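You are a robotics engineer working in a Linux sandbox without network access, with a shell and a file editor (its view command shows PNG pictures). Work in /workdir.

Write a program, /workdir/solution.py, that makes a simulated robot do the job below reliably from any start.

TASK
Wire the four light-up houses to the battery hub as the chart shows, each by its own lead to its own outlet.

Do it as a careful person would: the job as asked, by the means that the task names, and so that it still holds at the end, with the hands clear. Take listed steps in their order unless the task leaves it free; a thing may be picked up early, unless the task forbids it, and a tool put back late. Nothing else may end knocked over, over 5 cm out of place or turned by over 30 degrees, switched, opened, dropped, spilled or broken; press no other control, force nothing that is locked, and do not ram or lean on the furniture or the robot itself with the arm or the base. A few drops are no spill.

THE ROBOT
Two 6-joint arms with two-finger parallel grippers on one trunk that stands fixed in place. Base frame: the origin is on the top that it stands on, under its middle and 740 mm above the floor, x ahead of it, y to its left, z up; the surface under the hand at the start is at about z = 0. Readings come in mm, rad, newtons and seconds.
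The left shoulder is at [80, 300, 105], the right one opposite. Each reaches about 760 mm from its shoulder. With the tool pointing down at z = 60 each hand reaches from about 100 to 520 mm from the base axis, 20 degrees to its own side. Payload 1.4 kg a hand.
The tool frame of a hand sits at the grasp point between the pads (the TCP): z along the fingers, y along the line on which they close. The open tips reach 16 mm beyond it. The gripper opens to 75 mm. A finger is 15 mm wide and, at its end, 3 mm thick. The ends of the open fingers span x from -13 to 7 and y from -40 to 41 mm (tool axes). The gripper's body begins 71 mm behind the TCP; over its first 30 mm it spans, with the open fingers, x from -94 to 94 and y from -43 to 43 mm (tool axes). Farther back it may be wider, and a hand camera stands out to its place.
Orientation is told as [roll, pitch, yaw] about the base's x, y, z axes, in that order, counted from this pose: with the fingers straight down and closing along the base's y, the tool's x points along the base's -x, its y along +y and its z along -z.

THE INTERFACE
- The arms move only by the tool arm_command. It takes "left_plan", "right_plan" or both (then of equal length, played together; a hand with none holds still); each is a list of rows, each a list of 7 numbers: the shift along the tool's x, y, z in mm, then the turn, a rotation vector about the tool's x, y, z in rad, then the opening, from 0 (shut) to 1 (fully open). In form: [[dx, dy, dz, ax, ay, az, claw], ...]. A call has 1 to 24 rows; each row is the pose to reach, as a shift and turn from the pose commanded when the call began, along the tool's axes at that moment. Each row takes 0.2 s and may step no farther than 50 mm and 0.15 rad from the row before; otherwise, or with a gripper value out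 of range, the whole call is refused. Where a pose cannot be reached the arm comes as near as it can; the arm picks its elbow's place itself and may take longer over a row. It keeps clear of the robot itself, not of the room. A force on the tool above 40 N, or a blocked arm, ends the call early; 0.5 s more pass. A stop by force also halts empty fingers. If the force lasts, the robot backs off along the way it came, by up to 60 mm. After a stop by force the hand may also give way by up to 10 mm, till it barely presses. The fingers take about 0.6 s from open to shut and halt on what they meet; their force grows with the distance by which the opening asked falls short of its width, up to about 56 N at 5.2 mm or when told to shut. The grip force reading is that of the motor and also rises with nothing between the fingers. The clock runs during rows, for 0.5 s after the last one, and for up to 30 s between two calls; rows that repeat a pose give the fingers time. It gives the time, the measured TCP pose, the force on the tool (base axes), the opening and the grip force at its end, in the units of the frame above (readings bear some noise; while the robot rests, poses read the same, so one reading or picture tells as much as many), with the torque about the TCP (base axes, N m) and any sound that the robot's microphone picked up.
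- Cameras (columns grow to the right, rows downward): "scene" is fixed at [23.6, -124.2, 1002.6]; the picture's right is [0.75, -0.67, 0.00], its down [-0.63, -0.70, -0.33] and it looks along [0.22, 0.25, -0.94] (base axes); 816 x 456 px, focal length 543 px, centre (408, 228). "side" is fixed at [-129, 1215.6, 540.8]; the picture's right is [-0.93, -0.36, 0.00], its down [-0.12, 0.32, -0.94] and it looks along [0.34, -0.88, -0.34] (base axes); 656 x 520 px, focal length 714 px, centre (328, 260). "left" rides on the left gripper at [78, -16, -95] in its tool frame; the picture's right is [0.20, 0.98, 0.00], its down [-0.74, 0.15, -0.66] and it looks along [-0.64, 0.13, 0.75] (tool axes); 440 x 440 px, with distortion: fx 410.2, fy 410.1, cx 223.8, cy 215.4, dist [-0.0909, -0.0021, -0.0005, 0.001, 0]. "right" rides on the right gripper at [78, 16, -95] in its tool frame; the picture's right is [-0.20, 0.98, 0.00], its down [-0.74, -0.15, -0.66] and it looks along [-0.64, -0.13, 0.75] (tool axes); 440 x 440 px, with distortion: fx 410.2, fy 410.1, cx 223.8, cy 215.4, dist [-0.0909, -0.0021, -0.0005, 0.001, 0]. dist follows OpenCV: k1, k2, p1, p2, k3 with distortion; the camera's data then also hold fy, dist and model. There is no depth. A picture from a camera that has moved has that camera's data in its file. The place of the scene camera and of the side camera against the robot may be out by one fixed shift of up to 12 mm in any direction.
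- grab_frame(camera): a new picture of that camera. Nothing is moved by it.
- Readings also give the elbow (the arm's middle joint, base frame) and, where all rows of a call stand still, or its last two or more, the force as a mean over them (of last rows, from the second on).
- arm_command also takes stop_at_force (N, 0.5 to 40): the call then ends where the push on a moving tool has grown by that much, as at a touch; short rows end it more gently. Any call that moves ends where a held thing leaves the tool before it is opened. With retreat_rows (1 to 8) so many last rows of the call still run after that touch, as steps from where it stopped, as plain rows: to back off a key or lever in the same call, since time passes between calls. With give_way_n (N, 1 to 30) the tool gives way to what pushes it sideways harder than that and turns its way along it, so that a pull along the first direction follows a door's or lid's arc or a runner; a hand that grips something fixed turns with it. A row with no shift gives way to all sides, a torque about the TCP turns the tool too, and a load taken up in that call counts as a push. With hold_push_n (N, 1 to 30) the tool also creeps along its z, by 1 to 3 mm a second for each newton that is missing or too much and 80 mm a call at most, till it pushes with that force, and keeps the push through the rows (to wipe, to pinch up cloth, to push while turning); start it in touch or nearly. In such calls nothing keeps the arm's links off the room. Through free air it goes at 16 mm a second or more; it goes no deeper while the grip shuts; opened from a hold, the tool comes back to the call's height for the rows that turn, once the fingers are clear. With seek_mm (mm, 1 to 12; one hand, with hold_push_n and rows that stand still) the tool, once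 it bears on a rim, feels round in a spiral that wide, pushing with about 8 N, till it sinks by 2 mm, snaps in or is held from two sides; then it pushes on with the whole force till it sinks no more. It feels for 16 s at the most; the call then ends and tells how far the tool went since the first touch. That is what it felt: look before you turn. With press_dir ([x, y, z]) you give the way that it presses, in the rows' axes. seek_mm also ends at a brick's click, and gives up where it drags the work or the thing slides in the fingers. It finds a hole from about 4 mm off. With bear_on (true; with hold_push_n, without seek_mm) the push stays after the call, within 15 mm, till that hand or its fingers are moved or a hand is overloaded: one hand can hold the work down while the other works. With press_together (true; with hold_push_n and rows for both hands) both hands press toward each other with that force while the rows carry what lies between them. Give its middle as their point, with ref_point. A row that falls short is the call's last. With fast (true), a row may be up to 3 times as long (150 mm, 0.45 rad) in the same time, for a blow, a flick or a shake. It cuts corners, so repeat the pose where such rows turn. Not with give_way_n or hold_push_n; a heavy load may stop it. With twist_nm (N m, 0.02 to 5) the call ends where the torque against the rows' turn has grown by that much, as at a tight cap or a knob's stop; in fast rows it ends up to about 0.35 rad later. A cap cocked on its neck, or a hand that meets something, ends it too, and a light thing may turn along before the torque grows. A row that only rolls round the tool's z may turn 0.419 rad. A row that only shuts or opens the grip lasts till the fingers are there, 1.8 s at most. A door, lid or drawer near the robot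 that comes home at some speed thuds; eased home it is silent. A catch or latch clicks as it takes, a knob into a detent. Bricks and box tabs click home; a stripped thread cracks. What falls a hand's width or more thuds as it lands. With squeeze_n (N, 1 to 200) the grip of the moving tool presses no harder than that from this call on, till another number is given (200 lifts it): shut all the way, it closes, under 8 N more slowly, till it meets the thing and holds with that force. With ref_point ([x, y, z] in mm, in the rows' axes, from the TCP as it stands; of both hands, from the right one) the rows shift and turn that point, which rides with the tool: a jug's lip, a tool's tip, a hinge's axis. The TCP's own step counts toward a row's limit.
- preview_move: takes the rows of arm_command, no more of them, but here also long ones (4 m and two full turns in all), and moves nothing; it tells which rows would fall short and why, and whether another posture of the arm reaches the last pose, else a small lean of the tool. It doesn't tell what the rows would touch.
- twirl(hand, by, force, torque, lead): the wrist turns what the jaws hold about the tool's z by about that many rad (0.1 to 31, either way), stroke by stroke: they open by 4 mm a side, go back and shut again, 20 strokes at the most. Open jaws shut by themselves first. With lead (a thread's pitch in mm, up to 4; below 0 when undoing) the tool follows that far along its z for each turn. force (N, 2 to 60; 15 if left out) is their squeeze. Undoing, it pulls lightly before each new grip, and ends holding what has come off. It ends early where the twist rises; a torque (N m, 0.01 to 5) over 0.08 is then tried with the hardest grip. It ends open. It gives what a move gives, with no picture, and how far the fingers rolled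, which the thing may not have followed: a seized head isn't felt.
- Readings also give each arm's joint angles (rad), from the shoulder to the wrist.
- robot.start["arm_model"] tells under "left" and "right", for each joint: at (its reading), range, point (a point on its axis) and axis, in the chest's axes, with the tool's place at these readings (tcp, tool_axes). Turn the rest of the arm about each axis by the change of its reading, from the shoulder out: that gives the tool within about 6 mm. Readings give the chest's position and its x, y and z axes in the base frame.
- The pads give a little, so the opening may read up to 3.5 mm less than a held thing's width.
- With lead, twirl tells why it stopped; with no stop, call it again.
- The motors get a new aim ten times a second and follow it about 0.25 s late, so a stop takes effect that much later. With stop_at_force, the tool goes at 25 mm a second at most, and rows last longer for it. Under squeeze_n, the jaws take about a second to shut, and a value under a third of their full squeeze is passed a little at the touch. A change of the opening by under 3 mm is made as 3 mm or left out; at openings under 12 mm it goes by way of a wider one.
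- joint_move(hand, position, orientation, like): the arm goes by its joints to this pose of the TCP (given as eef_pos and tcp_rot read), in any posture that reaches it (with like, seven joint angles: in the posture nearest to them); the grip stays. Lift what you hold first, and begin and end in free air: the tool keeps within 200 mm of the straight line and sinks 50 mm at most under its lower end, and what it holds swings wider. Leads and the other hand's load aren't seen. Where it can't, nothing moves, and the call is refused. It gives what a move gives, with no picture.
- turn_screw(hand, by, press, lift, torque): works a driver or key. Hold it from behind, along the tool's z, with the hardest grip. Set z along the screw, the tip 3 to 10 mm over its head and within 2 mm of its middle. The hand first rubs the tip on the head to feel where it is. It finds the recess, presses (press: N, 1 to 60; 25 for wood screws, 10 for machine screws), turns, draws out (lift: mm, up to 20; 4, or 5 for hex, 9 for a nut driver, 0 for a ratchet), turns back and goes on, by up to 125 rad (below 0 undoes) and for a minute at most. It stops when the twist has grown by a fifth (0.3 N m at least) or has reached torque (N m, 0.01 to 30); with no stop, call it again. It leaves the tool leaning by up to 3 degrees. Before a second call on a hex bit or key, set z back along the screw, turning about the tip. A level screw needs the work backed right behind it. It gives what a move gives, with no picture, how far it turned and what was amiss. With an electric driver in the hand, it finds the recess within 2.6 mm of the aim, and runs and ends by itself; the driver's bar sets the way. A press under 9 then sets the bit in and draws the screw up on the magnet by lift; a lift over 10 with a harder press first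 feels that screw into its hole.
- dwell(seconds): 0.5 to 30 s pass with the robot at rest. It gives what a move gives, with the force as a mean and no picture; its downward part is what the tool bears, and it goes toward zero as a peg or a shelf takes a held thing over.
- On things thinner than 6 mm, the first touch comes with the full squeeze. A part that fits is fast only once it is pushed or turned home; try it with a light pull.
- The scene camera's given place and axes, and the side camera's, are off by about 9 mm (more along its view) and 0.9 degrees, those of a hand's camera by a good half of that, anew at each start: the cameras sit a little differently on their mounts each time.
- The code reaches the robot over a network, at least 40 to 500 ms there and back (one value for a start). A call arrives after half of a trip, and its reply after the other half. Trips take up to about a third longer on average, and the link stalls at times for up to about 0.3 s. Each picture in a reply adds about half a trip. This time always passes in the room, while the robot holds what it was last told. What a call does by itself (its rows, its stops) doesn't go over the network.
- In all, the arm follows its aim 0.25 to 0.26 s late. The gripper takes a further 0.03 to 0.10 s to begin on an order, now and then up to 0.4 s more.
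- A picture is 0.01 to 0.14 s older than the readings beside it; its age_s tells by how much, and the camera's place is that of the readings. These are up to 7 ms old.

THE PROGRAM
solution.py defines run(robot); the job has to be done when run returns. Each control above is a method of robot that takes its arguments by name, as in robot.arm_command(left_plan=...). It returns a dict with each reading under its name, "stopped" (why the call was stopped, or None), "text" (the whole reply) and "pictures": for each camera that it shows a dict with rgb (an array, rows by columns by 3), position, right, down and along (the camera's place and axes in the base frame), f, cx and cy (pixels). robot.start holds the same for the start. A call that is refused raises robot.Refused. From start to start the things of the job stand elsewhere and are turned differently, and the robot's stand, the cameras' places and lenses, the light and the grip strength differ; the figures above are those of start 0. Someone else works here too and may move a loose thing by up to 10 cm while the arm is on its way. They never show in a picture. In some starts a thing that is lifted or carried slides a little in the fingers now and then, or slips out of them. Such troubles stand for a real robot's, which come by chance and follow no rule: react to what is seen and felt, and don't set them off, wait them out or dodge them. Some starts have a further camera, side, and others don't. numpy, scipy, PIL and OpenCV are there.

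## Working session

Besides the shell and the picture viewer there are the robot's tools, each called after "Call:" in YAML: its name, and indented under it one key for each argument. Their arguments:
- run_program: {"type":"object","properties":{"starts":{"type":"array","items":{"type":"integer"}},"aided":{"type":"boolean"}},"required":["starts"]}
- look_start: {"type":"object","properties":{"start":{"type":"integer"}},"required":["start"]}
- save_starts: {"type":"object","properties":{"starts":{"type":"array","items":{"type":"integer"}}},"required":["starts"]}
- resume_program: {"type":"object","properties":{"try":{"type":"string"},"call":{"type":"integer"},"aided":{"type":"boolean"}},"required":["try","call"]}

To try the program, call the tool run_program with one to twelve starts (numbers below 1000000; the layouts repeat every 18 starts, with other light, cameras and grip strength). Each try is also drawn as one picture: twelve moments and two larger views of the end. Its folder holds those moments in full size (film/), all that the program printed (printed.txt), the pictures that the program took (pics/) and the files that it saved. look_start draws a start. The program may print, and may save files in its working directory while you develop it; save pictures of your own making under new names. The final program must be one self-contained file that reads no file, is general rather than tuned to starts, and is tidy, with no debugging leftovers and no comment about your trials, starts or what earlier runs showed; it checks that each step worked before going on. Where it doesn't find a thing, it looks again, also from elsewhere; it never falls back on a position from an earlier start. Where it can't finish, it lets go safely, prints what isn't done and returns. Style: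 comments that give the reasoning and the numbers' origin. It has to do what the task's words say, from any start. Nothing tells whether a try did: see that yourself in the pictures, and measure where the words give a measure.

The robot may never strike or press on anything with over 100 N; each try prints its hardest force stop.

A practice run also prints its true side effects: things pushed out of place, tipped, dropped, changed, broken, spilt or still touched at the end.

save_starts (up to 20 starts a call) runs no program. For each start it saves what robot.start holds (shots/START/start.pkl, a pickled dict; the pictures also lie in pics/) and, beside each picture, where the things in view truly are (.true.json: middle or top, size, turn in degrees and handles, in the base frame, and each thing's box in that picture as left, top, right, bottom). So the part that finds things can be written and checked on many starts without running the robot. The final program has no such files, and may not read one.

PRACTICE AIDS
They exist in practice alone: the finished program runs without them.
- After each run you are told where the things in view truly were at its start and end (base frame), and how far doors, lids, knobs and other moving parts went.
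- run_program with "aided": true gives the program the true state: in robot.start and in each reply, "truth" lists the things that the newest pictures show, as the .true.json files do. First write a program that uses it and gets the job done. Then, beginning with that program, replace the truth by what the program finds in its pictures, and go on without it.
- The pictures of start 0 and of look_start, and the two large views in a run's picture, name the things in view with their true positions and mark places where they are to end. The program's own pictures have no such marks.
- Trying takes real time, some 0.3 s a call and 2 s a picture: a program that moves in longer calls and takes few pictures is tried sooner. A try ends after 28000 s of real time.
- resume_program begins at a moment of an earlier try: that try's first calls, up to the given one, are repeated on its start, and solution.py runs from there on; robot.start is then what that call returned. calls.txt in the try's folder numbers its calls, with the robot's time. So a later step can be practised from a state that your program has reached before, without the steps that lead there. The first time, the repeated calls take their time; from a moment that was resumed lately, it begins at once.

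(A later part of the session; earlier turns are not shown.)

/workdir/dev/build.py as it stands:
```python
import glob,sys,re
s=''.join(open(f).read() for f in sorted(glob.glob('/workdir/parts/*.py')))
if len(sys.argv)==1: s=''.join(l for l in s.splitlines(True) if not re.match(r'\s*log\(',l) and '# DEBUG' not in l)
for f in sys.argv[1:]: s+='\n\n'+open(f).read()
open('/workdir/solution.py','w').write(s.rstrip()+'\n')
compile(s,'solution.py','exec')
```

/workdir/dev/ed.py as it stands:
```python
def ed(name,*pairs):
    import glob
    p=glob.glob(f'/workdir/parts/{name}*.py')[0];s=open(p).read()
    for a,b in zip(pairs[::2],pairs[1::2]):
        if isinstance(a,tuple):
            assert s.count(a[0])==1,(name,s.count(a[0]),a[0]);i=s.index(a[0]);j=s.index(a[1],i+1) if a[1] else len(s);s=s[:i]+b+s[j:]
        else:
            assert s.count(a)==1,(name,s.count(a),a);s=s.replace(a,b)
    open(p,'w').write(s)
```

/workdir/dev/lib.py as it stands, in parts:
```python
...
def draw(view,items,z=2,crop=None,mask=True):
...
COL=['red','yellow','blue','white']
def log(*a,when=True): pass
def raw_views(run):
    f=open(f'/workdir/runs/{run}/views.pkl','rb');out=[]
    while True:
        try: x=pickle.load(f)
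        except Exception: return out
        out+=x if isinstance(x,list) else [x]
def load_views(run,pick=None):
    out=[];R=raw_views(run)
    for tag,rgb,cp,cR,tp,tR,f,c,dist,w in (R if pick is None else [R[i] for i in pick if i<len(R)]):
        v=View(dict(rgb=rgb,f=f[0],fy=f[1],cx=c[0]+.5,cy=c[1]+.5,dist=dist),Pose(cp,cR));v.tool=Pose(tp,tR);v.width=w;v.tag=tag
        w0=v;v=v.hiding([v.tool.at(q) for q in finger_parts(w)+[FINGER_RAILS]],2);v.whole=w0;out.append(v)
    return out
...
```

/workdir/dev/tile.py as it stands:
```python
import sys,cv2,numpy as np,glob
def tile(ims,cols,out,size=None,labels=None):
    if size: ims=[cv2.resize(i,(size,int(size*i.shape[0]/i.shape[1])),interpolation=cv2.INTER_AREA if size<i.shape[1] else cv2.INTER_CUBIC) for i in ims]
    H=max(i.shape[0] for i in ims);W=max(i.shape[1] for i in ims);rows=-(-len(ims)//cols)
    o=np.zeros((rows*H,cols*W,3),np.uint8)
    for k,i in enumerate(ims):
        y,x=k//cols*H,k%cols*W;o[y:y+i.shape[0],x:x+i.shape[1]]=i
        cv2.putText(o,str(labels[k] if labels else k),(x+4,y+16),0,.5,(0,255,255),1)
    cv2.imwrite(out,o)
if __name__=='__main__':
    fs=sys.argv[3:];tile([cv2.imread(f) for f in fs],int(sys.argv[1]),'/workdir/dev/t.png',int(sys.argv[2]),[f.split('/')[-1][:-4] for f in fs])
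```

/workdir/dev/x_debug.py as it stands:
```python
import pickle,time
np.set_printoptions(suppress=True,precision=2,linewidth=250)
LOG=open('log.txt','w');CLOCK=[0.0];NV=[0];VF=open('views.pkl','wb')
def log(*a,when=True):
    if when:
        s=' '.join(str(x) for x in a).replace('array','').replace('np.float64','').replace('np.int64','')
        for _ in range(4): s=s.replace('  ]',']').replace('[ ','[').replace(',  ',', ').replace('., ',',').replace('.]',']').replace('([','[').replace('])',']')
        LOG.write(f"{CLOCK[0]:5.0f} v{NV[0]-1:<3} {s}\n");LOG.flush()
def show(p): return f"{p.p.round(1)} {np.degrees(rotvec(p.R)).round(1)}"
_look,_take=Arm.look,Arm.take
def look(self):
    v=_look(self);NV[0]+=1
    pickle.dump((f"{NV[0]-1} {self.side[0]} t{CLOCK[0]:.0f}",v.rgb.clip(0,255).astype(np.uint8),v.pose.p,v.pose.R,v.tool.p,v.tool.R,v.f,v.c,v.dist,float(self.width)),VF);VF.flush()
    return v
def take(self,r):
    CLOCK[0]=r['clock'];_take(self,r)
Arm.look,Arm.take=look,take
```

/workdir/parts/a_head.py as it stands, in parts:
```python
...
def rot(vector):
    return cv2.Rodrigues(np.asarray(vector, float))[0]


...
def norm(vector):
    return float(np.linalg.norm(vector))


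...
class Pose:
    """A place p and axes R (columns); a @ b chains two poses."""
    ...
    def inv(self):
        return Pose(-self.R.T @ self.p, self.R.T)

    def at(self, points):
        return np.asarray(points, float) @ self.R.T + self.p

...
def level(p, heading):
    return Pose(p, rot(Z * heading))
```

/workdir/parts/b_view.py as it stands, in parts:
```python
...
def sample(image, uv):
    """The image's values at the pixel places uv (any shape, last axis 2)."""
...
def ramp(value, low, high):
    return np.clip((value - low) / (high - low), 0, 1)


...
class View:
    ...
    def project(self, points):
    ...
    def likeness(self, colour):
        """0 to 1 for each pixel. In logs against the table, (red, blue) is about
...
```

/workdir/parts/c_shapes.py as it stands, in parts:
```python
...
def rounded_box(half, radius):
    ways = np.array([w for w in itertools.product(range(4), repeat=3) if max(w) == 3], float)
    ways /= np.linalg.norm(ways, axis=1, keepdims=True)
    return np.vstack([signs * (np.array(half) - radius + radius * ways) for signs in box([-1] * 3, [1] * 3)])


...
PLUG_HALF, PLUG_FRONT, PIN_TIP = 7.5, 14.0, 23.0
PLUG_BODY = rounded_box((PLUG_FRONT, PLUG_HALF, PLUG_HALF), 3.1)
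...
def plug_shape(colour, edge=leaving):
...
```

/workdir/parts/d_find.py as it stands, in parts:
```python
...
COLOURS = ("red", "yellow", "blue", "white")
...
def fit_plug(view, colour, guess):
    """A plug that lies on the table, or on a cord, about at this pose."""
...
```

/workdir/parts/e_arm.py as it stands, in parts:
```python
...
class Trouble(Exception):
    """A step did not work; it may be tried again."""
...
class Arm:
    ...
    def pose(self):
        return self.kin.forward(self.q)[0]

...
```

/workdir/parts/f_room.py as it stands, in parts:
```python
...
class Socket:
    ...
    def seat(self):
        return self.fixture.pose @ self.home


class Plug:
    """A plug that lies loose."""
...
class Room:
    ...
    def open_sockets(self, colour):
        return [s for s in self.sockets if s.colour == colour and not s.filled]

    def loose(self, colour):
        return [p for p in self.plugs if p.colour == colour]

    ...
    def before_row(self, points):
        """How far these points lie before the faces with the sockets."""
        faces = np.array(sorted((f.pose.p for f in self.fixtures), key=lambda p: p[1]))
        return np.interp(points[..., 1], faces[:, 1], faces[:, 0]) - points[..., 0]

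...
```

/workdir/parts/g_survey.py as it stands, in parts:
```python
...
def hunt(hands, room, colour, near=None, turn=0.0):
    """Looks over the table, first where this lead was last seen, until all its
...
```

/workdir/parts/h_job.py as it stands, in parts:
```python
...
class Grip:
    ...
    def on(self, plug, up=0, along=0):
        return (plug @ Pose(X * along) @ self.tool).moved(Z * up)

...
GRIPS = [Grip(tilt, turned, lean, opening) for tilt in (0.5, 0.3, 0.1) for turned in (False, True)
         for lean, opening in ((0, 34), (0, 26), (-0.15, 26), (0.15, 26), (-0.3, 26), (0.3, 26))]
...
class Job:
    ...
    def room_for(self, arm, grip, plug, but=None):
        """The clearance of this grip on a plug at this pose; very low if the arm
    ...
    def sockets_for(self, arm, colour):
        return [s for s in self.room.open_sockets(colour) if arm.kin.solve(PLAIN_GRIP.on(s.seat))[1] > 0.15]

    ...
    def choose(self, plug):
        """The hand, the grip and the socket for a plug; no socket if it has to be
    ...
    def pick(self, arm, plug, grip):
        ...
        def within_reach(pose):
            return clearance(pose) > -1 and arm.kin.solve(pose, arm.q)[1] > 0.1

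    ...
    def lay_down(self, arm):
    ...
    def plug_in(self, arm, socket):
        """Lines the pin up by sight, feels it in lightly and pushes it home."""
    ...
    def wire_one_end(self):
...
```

View /workdir/dev/t.png

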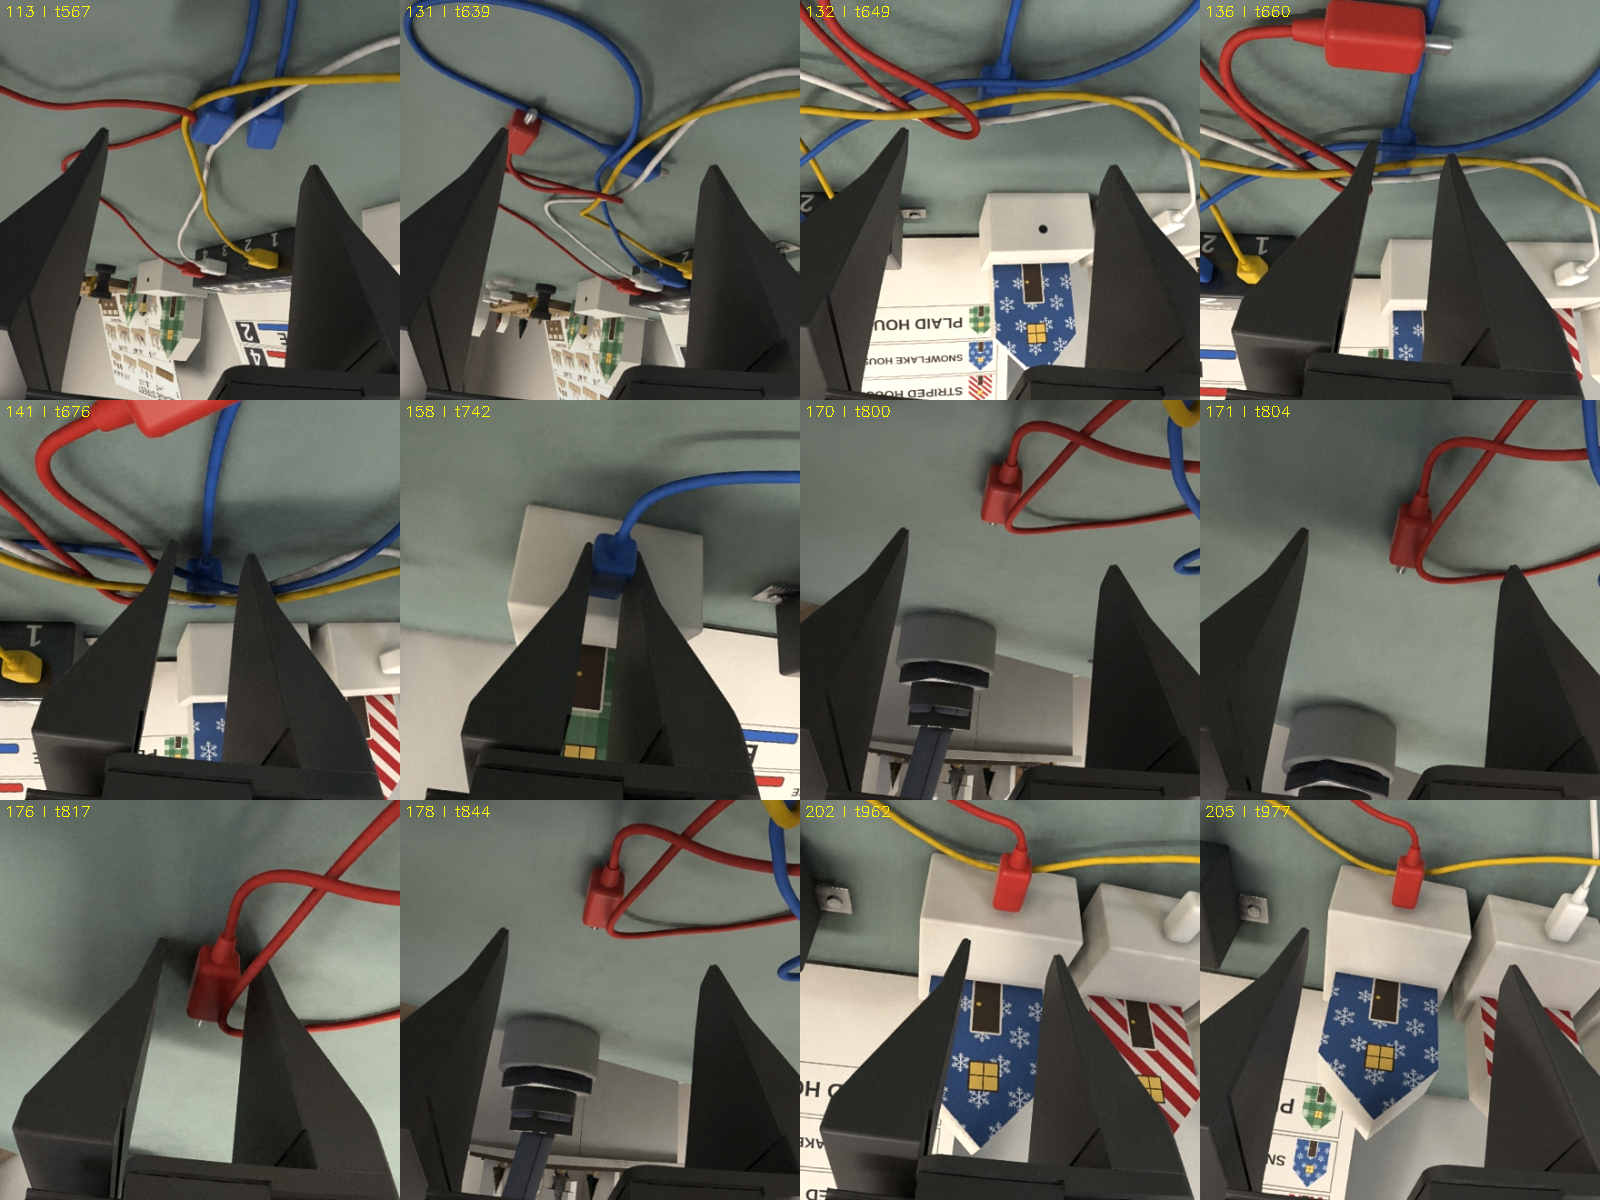

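```bash
cd /workdir && cat > /tmp/e3.py <<'E'
import sys;sys.path.insert(0,'/workdir/dev')
from ed import ed
ed('d',
("        best = None\n","        if best.rating > 0.5"),
'''        best = max((fit_plug(view, colour, pose) for _, pose in tries[:4]), key=lambda fit: fit.rating)
        # The body is alike at both ends.
        best = max((best, fit_plug(view, colour, best.pose @ level((0, 0, 0), np.pi))),
                   key=lambda fit: fit.rating + 0.3 * cord_end(view, colour, fit.pose))
''',
"def find_plugs(view, colour):",
'''def cord_end(view, colour, pose):
    """From -1 to 1: how much more of the colour shows behind a plug at this pose,
    where its boot and cord belong, than ahead of it."""
    along = np.r_[-31:-16:2.0, 17:32:2.0]
    uv = view.project(pose.at(np.outer(along, X)))
    body = cv2.convexHull(view.project(pose.at(PLUG_BODY)).astype(np.float32))
    seen = sample(view.free, uv) * [cv2.pointPolygonTest(body, tuple(p), True) < -2 for p in uv.tolist()]
    like = sample(cv2.dilate(view.likeness(colour), np.ones((3, 3))), uv)
    return float(np.mean(seen * np.sign(along) * (1 - 2 * like)))


def find_plugs(view, colour):''',
("def crossings(view",None),
'''def crossings(view, colour, pose):
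    """The places along a plug at which other leads' cords lie across its body."""
    def shown(y):
        uv = view.project(pose.at(along[:, None] * X + [0, y, PLUG_HALF + 1.5]))
        like = sum(sample(view.likeness(c), uv) for c in COLOURS if c != colour) * sample(view.free, uv)
        return along[(like > 0.6) & (abs(along) < PLUG_FRONT + abs(y))]

    along = np.arange(-24, 25, 1.0)
    over = shown(0)
    if len(over) < 2:       # a cord is 3.6 mm thick
        return along[:0]
    # Beside the plug, cords that lie farther off on the table show too.
    return np.r_[over, [x for y in (-10, 10) for x in shown(y) if abs(over - x).min() < 10]]
''')
ed('f',"    def drop(self, plug):",
'''    def burial(self, socket, plug):
        """From 0 to 1: how much a plug in this socket would be in the way of a loose one."""
        return ramp(norm((socket.seat.at(-X * 15) - plug.pose.p)[:2]), 55, 25)

    def lead_order(self, colours):
        """A wired cord springs into a bow before its sockets. Gives the order in which
        the bows cover the fewest loose plugs, or part the two plugs of a lead: that
        would hook the leads into each other."""
        def hindrance(colour, other):
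            sockets, plugs = [s for s in self.sockets if s.colour == colour], self.loose(other)
            a, b = (s.seat.at(-X * PIN_TIP) for s in sockets)
            depth = np.sqrt(max(2 * (CORD_LENGTH / np.pi) ** 2 - norm(b - a) ** 2 / 4, 0))      # of half an ellipse
            angle = np.linspace(0, np.pi, 30)
            bow = ((a + b) / 2 + np.outer(np.cos(angle), b - a) / 2 - np.outer(np.sin(angle), X * depth))[:, :2]
            inside = np.array([cv2.pointPolygonTest(np.vstack([bow, a[:2] + [99, 0], b[:2] + [99, 0]]).astype(np.float32),
                                                    tuple(p.pose.p[:2].tolist()), True) for p in plugs])
            return (ramp(abs(inside), 45, 20).sum() + 0.15 * (inside > 0).sum() + 0.7 * ((inside > 0).sum() == 1)
                    + 1.5 * sum(self.burial(s, p) for s in sockets for p in plugs))

        costs = {pair: hindrance(*pair) for pair in itertools.permutations(colours, 2)}
        return min(itertools.permutations(colours), key=lambda order: sum(costs[p] for p in itertools.combinations(order, 2)))

    def drop(self, plug):''')
ed('c',"PLUG_BODY = rounded_box(","CORD_LENGTH = 470.0\nPLUG_BODY = rounded_box(")
ed('h',
"< 330      # the cord is 470 mm long","< 0.7 * CORD_LENGTH",
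("    def choose(self, plug):","    # ---- handling"),
'''    def choose(self, plugs):
        """The plug of a lead to take next, the hand, the grip and the socket; no
        socket if the plug has to be laid down and taken afresh."""
        options, room = [], self.room
        for plug, arm, grip in itertools.product(plugs, self.hands.arms, GRIPS):
            clearance = self.room_for(arm, grip, plug.pose, plug)
            if clearance < -1:
                continue
            # A stretched arm is the less exact.
            cost = (grip.cost + 0.5 * max(0, 5 - clearance) + max(0, norm(plug.pose.p - arm.kin.base) - 460) / 40
                    + room.before_row(plug.pose.p) / 150 + 0.2 * (arm is not self.hands.busy) + 2 * self.whim())
            options.append((cost + 3, plug, arm, grip, None))
            for socket in self.sockets_for(arm, plug.colour) if grip.plugs_in else []:
                options.append((cost + norm(socket.seat.p - plug.pose.p) / 400 + norm(socket.seat.p - arm.kin.base) / 200 - 2
                                + 4 * sum(room.burial(socket, p) for p in plugs if p is not plug), plug, arm, grip, socket))
        for cost, plug, arm, grip, socket in sorted(options, key=lambda option: option[0])[:25]:
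            if socket or grip.tug is not None or self.resting_place(arm, grip.held, plug.pose, plug):
                log("CHOOSE", plug.colour, plug.pose.p.round(), round(np.degrees(plug.pose.heading)), arm.side, grip.name, socket and socket.name, round(cost, 1))
                return plug, arm, grip, socket
        log("NOTE no grip", [(p.pose.p.round(), round(np.degrees(p.pose.heading))) for p in plugs])
        for plug in plugs:
            room.drop(plug)
        raise Trouble(f"no hand can get at a {self.colour} plug")

    def whim(self):
        """A chance cost that grows with the vain tries, so that they are not just repeated."""
        return max(0, self.tries - 2) * self.chance.random()

''',
"def resting_place(self, arm, held, colour, start, but=None):","def resting_place(self, arm, held, start, but=None):",
'''        room = self.room
        cords = sum(''','''        room, colour = self.room, self.colour
        cords = sum(''',
"0.3 * self.tries[colour] * self.chance.random()","0.5 * self.whim()",
"self.resting_place(arm, self.held, self.colour, arm.pose @ self.held)","self.resting_place(arm, self.held, arm.pose @ self.held)",
("        self.last_seen = {}","    # ---- looking"),
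'''        self.last_seen = None       # where its plug was before it went missing
        self.tries = 0              # with this lead, since a plug went in
        self.chance = np.random.default_rng(0)

''',
'''If they
        land behind its middle, they comb forward from there. Gives the plug's pose."""''',
'''If they
        land off its middle, they comb along it from there. Gives the plug's pose."""''',
"60, opening, learn=up > 0)","60, opening)",
"round(1))\n                if (abs(miss) < enough).all():","round(1), (arm.lag * 1000).round()[:, 1:4].ravel())\n                if (abs(miss) < enough).all():",
"            if abs(miss[2]) > 5:","            if miss[2] < -5:",
'''                raise Trouble(f"the {plug.colour} plug is no longer where it was")
            return fit.pose
''','''                raise Trouble(f"the {plug.colour} plug is no longer where it was")
            # It lies level, unless one end rests on a cord.
            pitch = -np.arcsin(fit.pose.R[2, 0])
            return level(fit.pose.p, fit.pose.heading) @ Pose(R=rot(Y * pitch * ramp(abs(pitch), 0.04, 0.1)))
''',
"self.last_seen[plug.colour] = plug.pose.p","self.last_seen = plug.pose.p",
("        # The fingertips cover 20 mm","        log(\"NOTE cords\""),
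'''        # The fingertips cover 20 mm of the plug's length; they land where no cord crosses.
        cords = crossings(view, plug.colour, plug.pose) if grip.tug is None else np.zeros(0)
        landing = min((at for at in (0, -5, 5, -10, 10, -15, 15, -20)
                       if at == 0 or (grip.tug is None and within_reach(grip.on(plug.pose, 0, at)))),
                      key=lambda at: ramp(abs(cords - at), 12, 6).sum() + abs(at) / 15 + self.whim())
''',
"self.last_seen[plug.colour] = pose.at(grip.tug)","self.last_seen = pose.at(grip.tug)",
"if (len(cords) or covered) and within_reach(back):","if ((cords > landing).any() or covered) and within_reach(back):",
"        self.tries[socket.colour] = 0\n","        self.tries = 0\n",
"self.last_seen[self.colour] = arm.pose.p * [1, 1, 0]","self.last_seen = arm.pose.p * [1, 1, 0]",
("    def wire_one_end(self):","    def check_fixture"),
'''    def wire_one_end(self):
        """One lead is finished before the next is touched, so that they don't tangle."""
        room = self.room
        colours = [c for c in COLOURS if room.open_sockets(c)]
        if self.colour not in colours or self.tries > 8:
            for colour in colours:
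                hunt(self.hands, room, colour)
            order = room.lead_order(colours)
            log("NOTE order", order)
            self.colour, self.last_seen, self.tries = min(order, key=lambda c: c == self.colour), None, 0
        self.tries += 1
        hunt(self.hands, room, self.colour, self.last_seen, 0.7 * np.sin(2 * self.tries - 2))
        plug, arm, grip, socket = self.choose(room.loose(self.colour))
        self.pick(arm, plug, grip)
        if socket:
            self.plug_in(arm, socket)
        elif self.held is not None:
            self.lay_down(arm)

''')
E
python3 /tmp/e3.py && cat > dev/t8.py <<'E'
exec(open('/workdir/dev/lib.py').read())
ims=[];tags=[];n=0
for run in sys.argv[1:]:
    R=raw_views(run)
    for v in load_views(run,[i for i,r in enumerate(R) if r[-1]>40]):
        for c in COL:
            for f in find_plugs(v,c):
                if f.rating<.6 or f.count<=30 or f.pose.p[2]>20: continue
                g=fit_plug(v,c,f.pose@level((0,0,0),np.pi));a,b=cord_end(v,c,f.pose),cord_end(v,c,g.pose);n+=1
                if f.rating+.3*a-g.rating-.3*b<.15 or g.rating>f.rating:
                    im=draw(v,[(plug_shape(c),f.pose)],4,25);ims.append(im);tags.append(f"{v.tag.split()[0]} {f.rating:.2f}/{g.rating:.2f} {a:.1f}/{b:.1f}")
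print(n,len(ims))
tile(ims[:24],6,'dev/t.png',260,tags)
E
python3 dev/t8.py 015_start7 015_start0 015_start12
```

```text
189 22
```

View /workdir/dev/t.png

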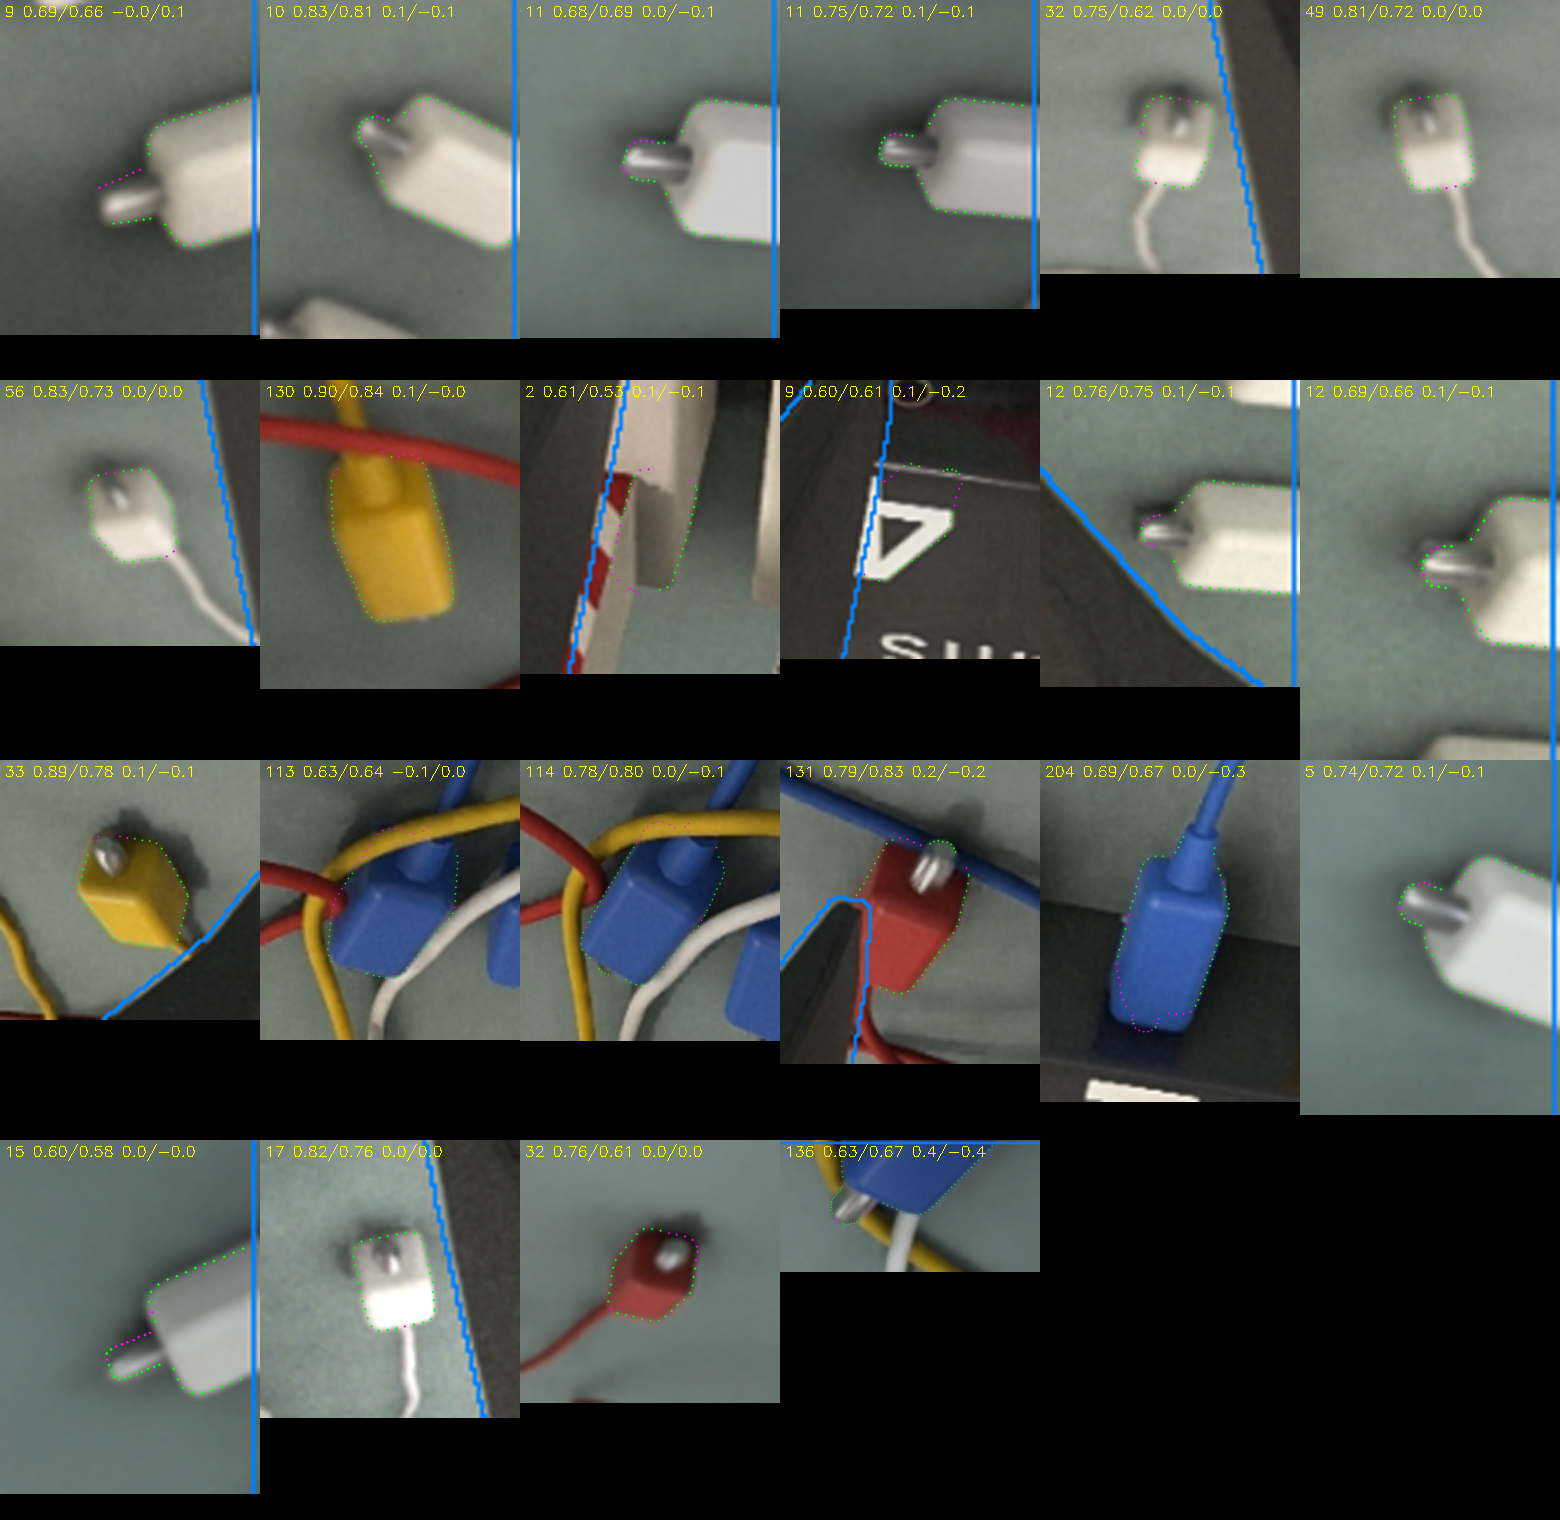

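```bash
cd /workdir && cat > /tmp/e4.py <<'E'
import sys;sys.path.insert(0,'/workdir/dev')
from ed import ed
ed('d',
("    seen = sample(view.free, uv) * [cv2.pointPolygonTest","def find_plugs"),
'''    seen = np.array([cv2.pointPolygonTest(body, tuple(p), True) < -2 for p in uv.tolist()])
    if colour != "white":       # the nearer of pin and boot shows against the body too
        seen |= (abs(along) < PIN_TIP) & (along * pose.inv().at(view.pose.p)[0] > 0)
    like = sample(view.likeness(colour), uv)
    return float(np.mean(seen * sample(view.free, uv) * np.sign(along) * (1 - 2 * like)))


''',
("        # The body is alike at both ends.","        if best.rating > 0.5"),
'''        # The body is alike at both ends, so weigh the plug against its reverse.
        pair = [best, fit_plug(view, colour, best.pose @ level((0, 0, 0), np.pi))]
        merits = [fit.rating + 0.3 * cord_end(view, colour, fit.pose) for fit in pair]
        best = pair[np.argmax(merits)]
        best.reverse, best.sureness = pair[np.argmin(merits)].pose, min(np.ptp(merits), 0.25)
''')
ed('f',
'''    """A plug that lies loose."""

    def __init__(self, colour, pose):
        self.colour, self.pose = colour, pose
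''','''    """A plug that lies loose; sureness tells how clearly its two ends were told apart."""

    def __init__(self, colour, pose, sureness=0.2):
        self.colour, self.pose, self.sureness = colour, pose, sureness

    def update(self, fit):
        if self.pose.R[:, 0] @ fit.pose.R[:, 0] > -0.5:
            self.pose, self.sureness = fit.pose, max(self.sureness, fit.sureness)
        elif fit.sureness >= self.sureness:
            self.pose, self.sureness = fit.pose, fit.sureness
        else:
            self.pose, self.sureness = fit.reverse, self.sureness - fit.sureness
''',
'''                else:
                    plug = Plug(colour, None)
                plug.pose = fit.pose
''','''                    plug.update(fit)
                else:
                    plug = Plug(colour, fit.pose, fit.sureness)
''')
E
python3 /tmp/e4.py && cat > dev/t8.py <<'E'
exec(open('/workdir/dev/lib.py').read())
n=0
for run in sys.argv[1:]:
    R=raw_views(run)
    for v in load_views(run,[i for i,r in enumerate(R) if r[-1]>40]):
        for c in COL:
            for f in find_plugs(v,c):
                if f.rating<(.72 if c=='white' else .6) or f.count<=30 or f.pose.p[2]>20: continue
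                n+=1
                if f.sureness<.15: print(run,v.tag,c,f.pose.p.round(),round(np.degrees(f.pose.heading)),round(f.rating,2),round(f.sureness,2))
print(n)
E
python3 dev/t8.py 015_start7 015_start0; python3 dev/build.py dev/x_debug.py
```

```text
015_start7 10 r t46 white [348. 109.  11.] -83 0.83 0.13
015_start7 11 l t55 white [390. 134.   6.] -84 0.75 0.12
015_start7 32 r t134 white [344. 167.   7.] -90 0.75 0.12
015_start7 49 r t180 white [346. 165.   9.] -90 0.81 0.08
015_start7 56 r t200 white [347. 165.   9.] -90 0.83 0.09
015_start0 12 r t70 white [362. 237.   5.] -70 0.76 0.1
015_start0 113 l t567 blue [244. 291.   8.] -74 0.63 0.02
015_start0 113 l t567 blue [266. 305.   6.] -56 0.82 0.04
015_start0 114 l t570 blue [241. 291.  10.] -72 0.78 0.1
015_start0 114 l t570 blue [263. 305.   8.] -55 0.79 0.13
131
```

```bash
cd /workdir && wc -l parts/*.py solution.py && cat dev/brief.sh
```

```text
    66 parts/a_head.py
   295 parts/b_view.py
   189 parts/c_shapes.py
   129 parts/d_find.py
   226 parts/e_arm.py
   246 parts/f_room.py
   140 parts/g_survey.py
   472 parts/h_job.py
  1782 solution.py
  3545 total
#!/bin/bash
# brief.sh run [from-time [to-time]]
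awk -v a=${2:-0} -v b=${3:-99999} '$1>=a && $1<=b' runs/$1/log.txt | grep -e CHOOSE -e SETBACK -e inspect -e 'lay at' -e 'pushed [^3]' -e 'pushed 3[^0]' -e NOTE | sed 's/turned False //; s/lean 0 //; s/open 34 //; s/shift 0.0 //; s/tilt 0.5 //; s/  */ /g' | cut -c1-130 | uniq -f2
```

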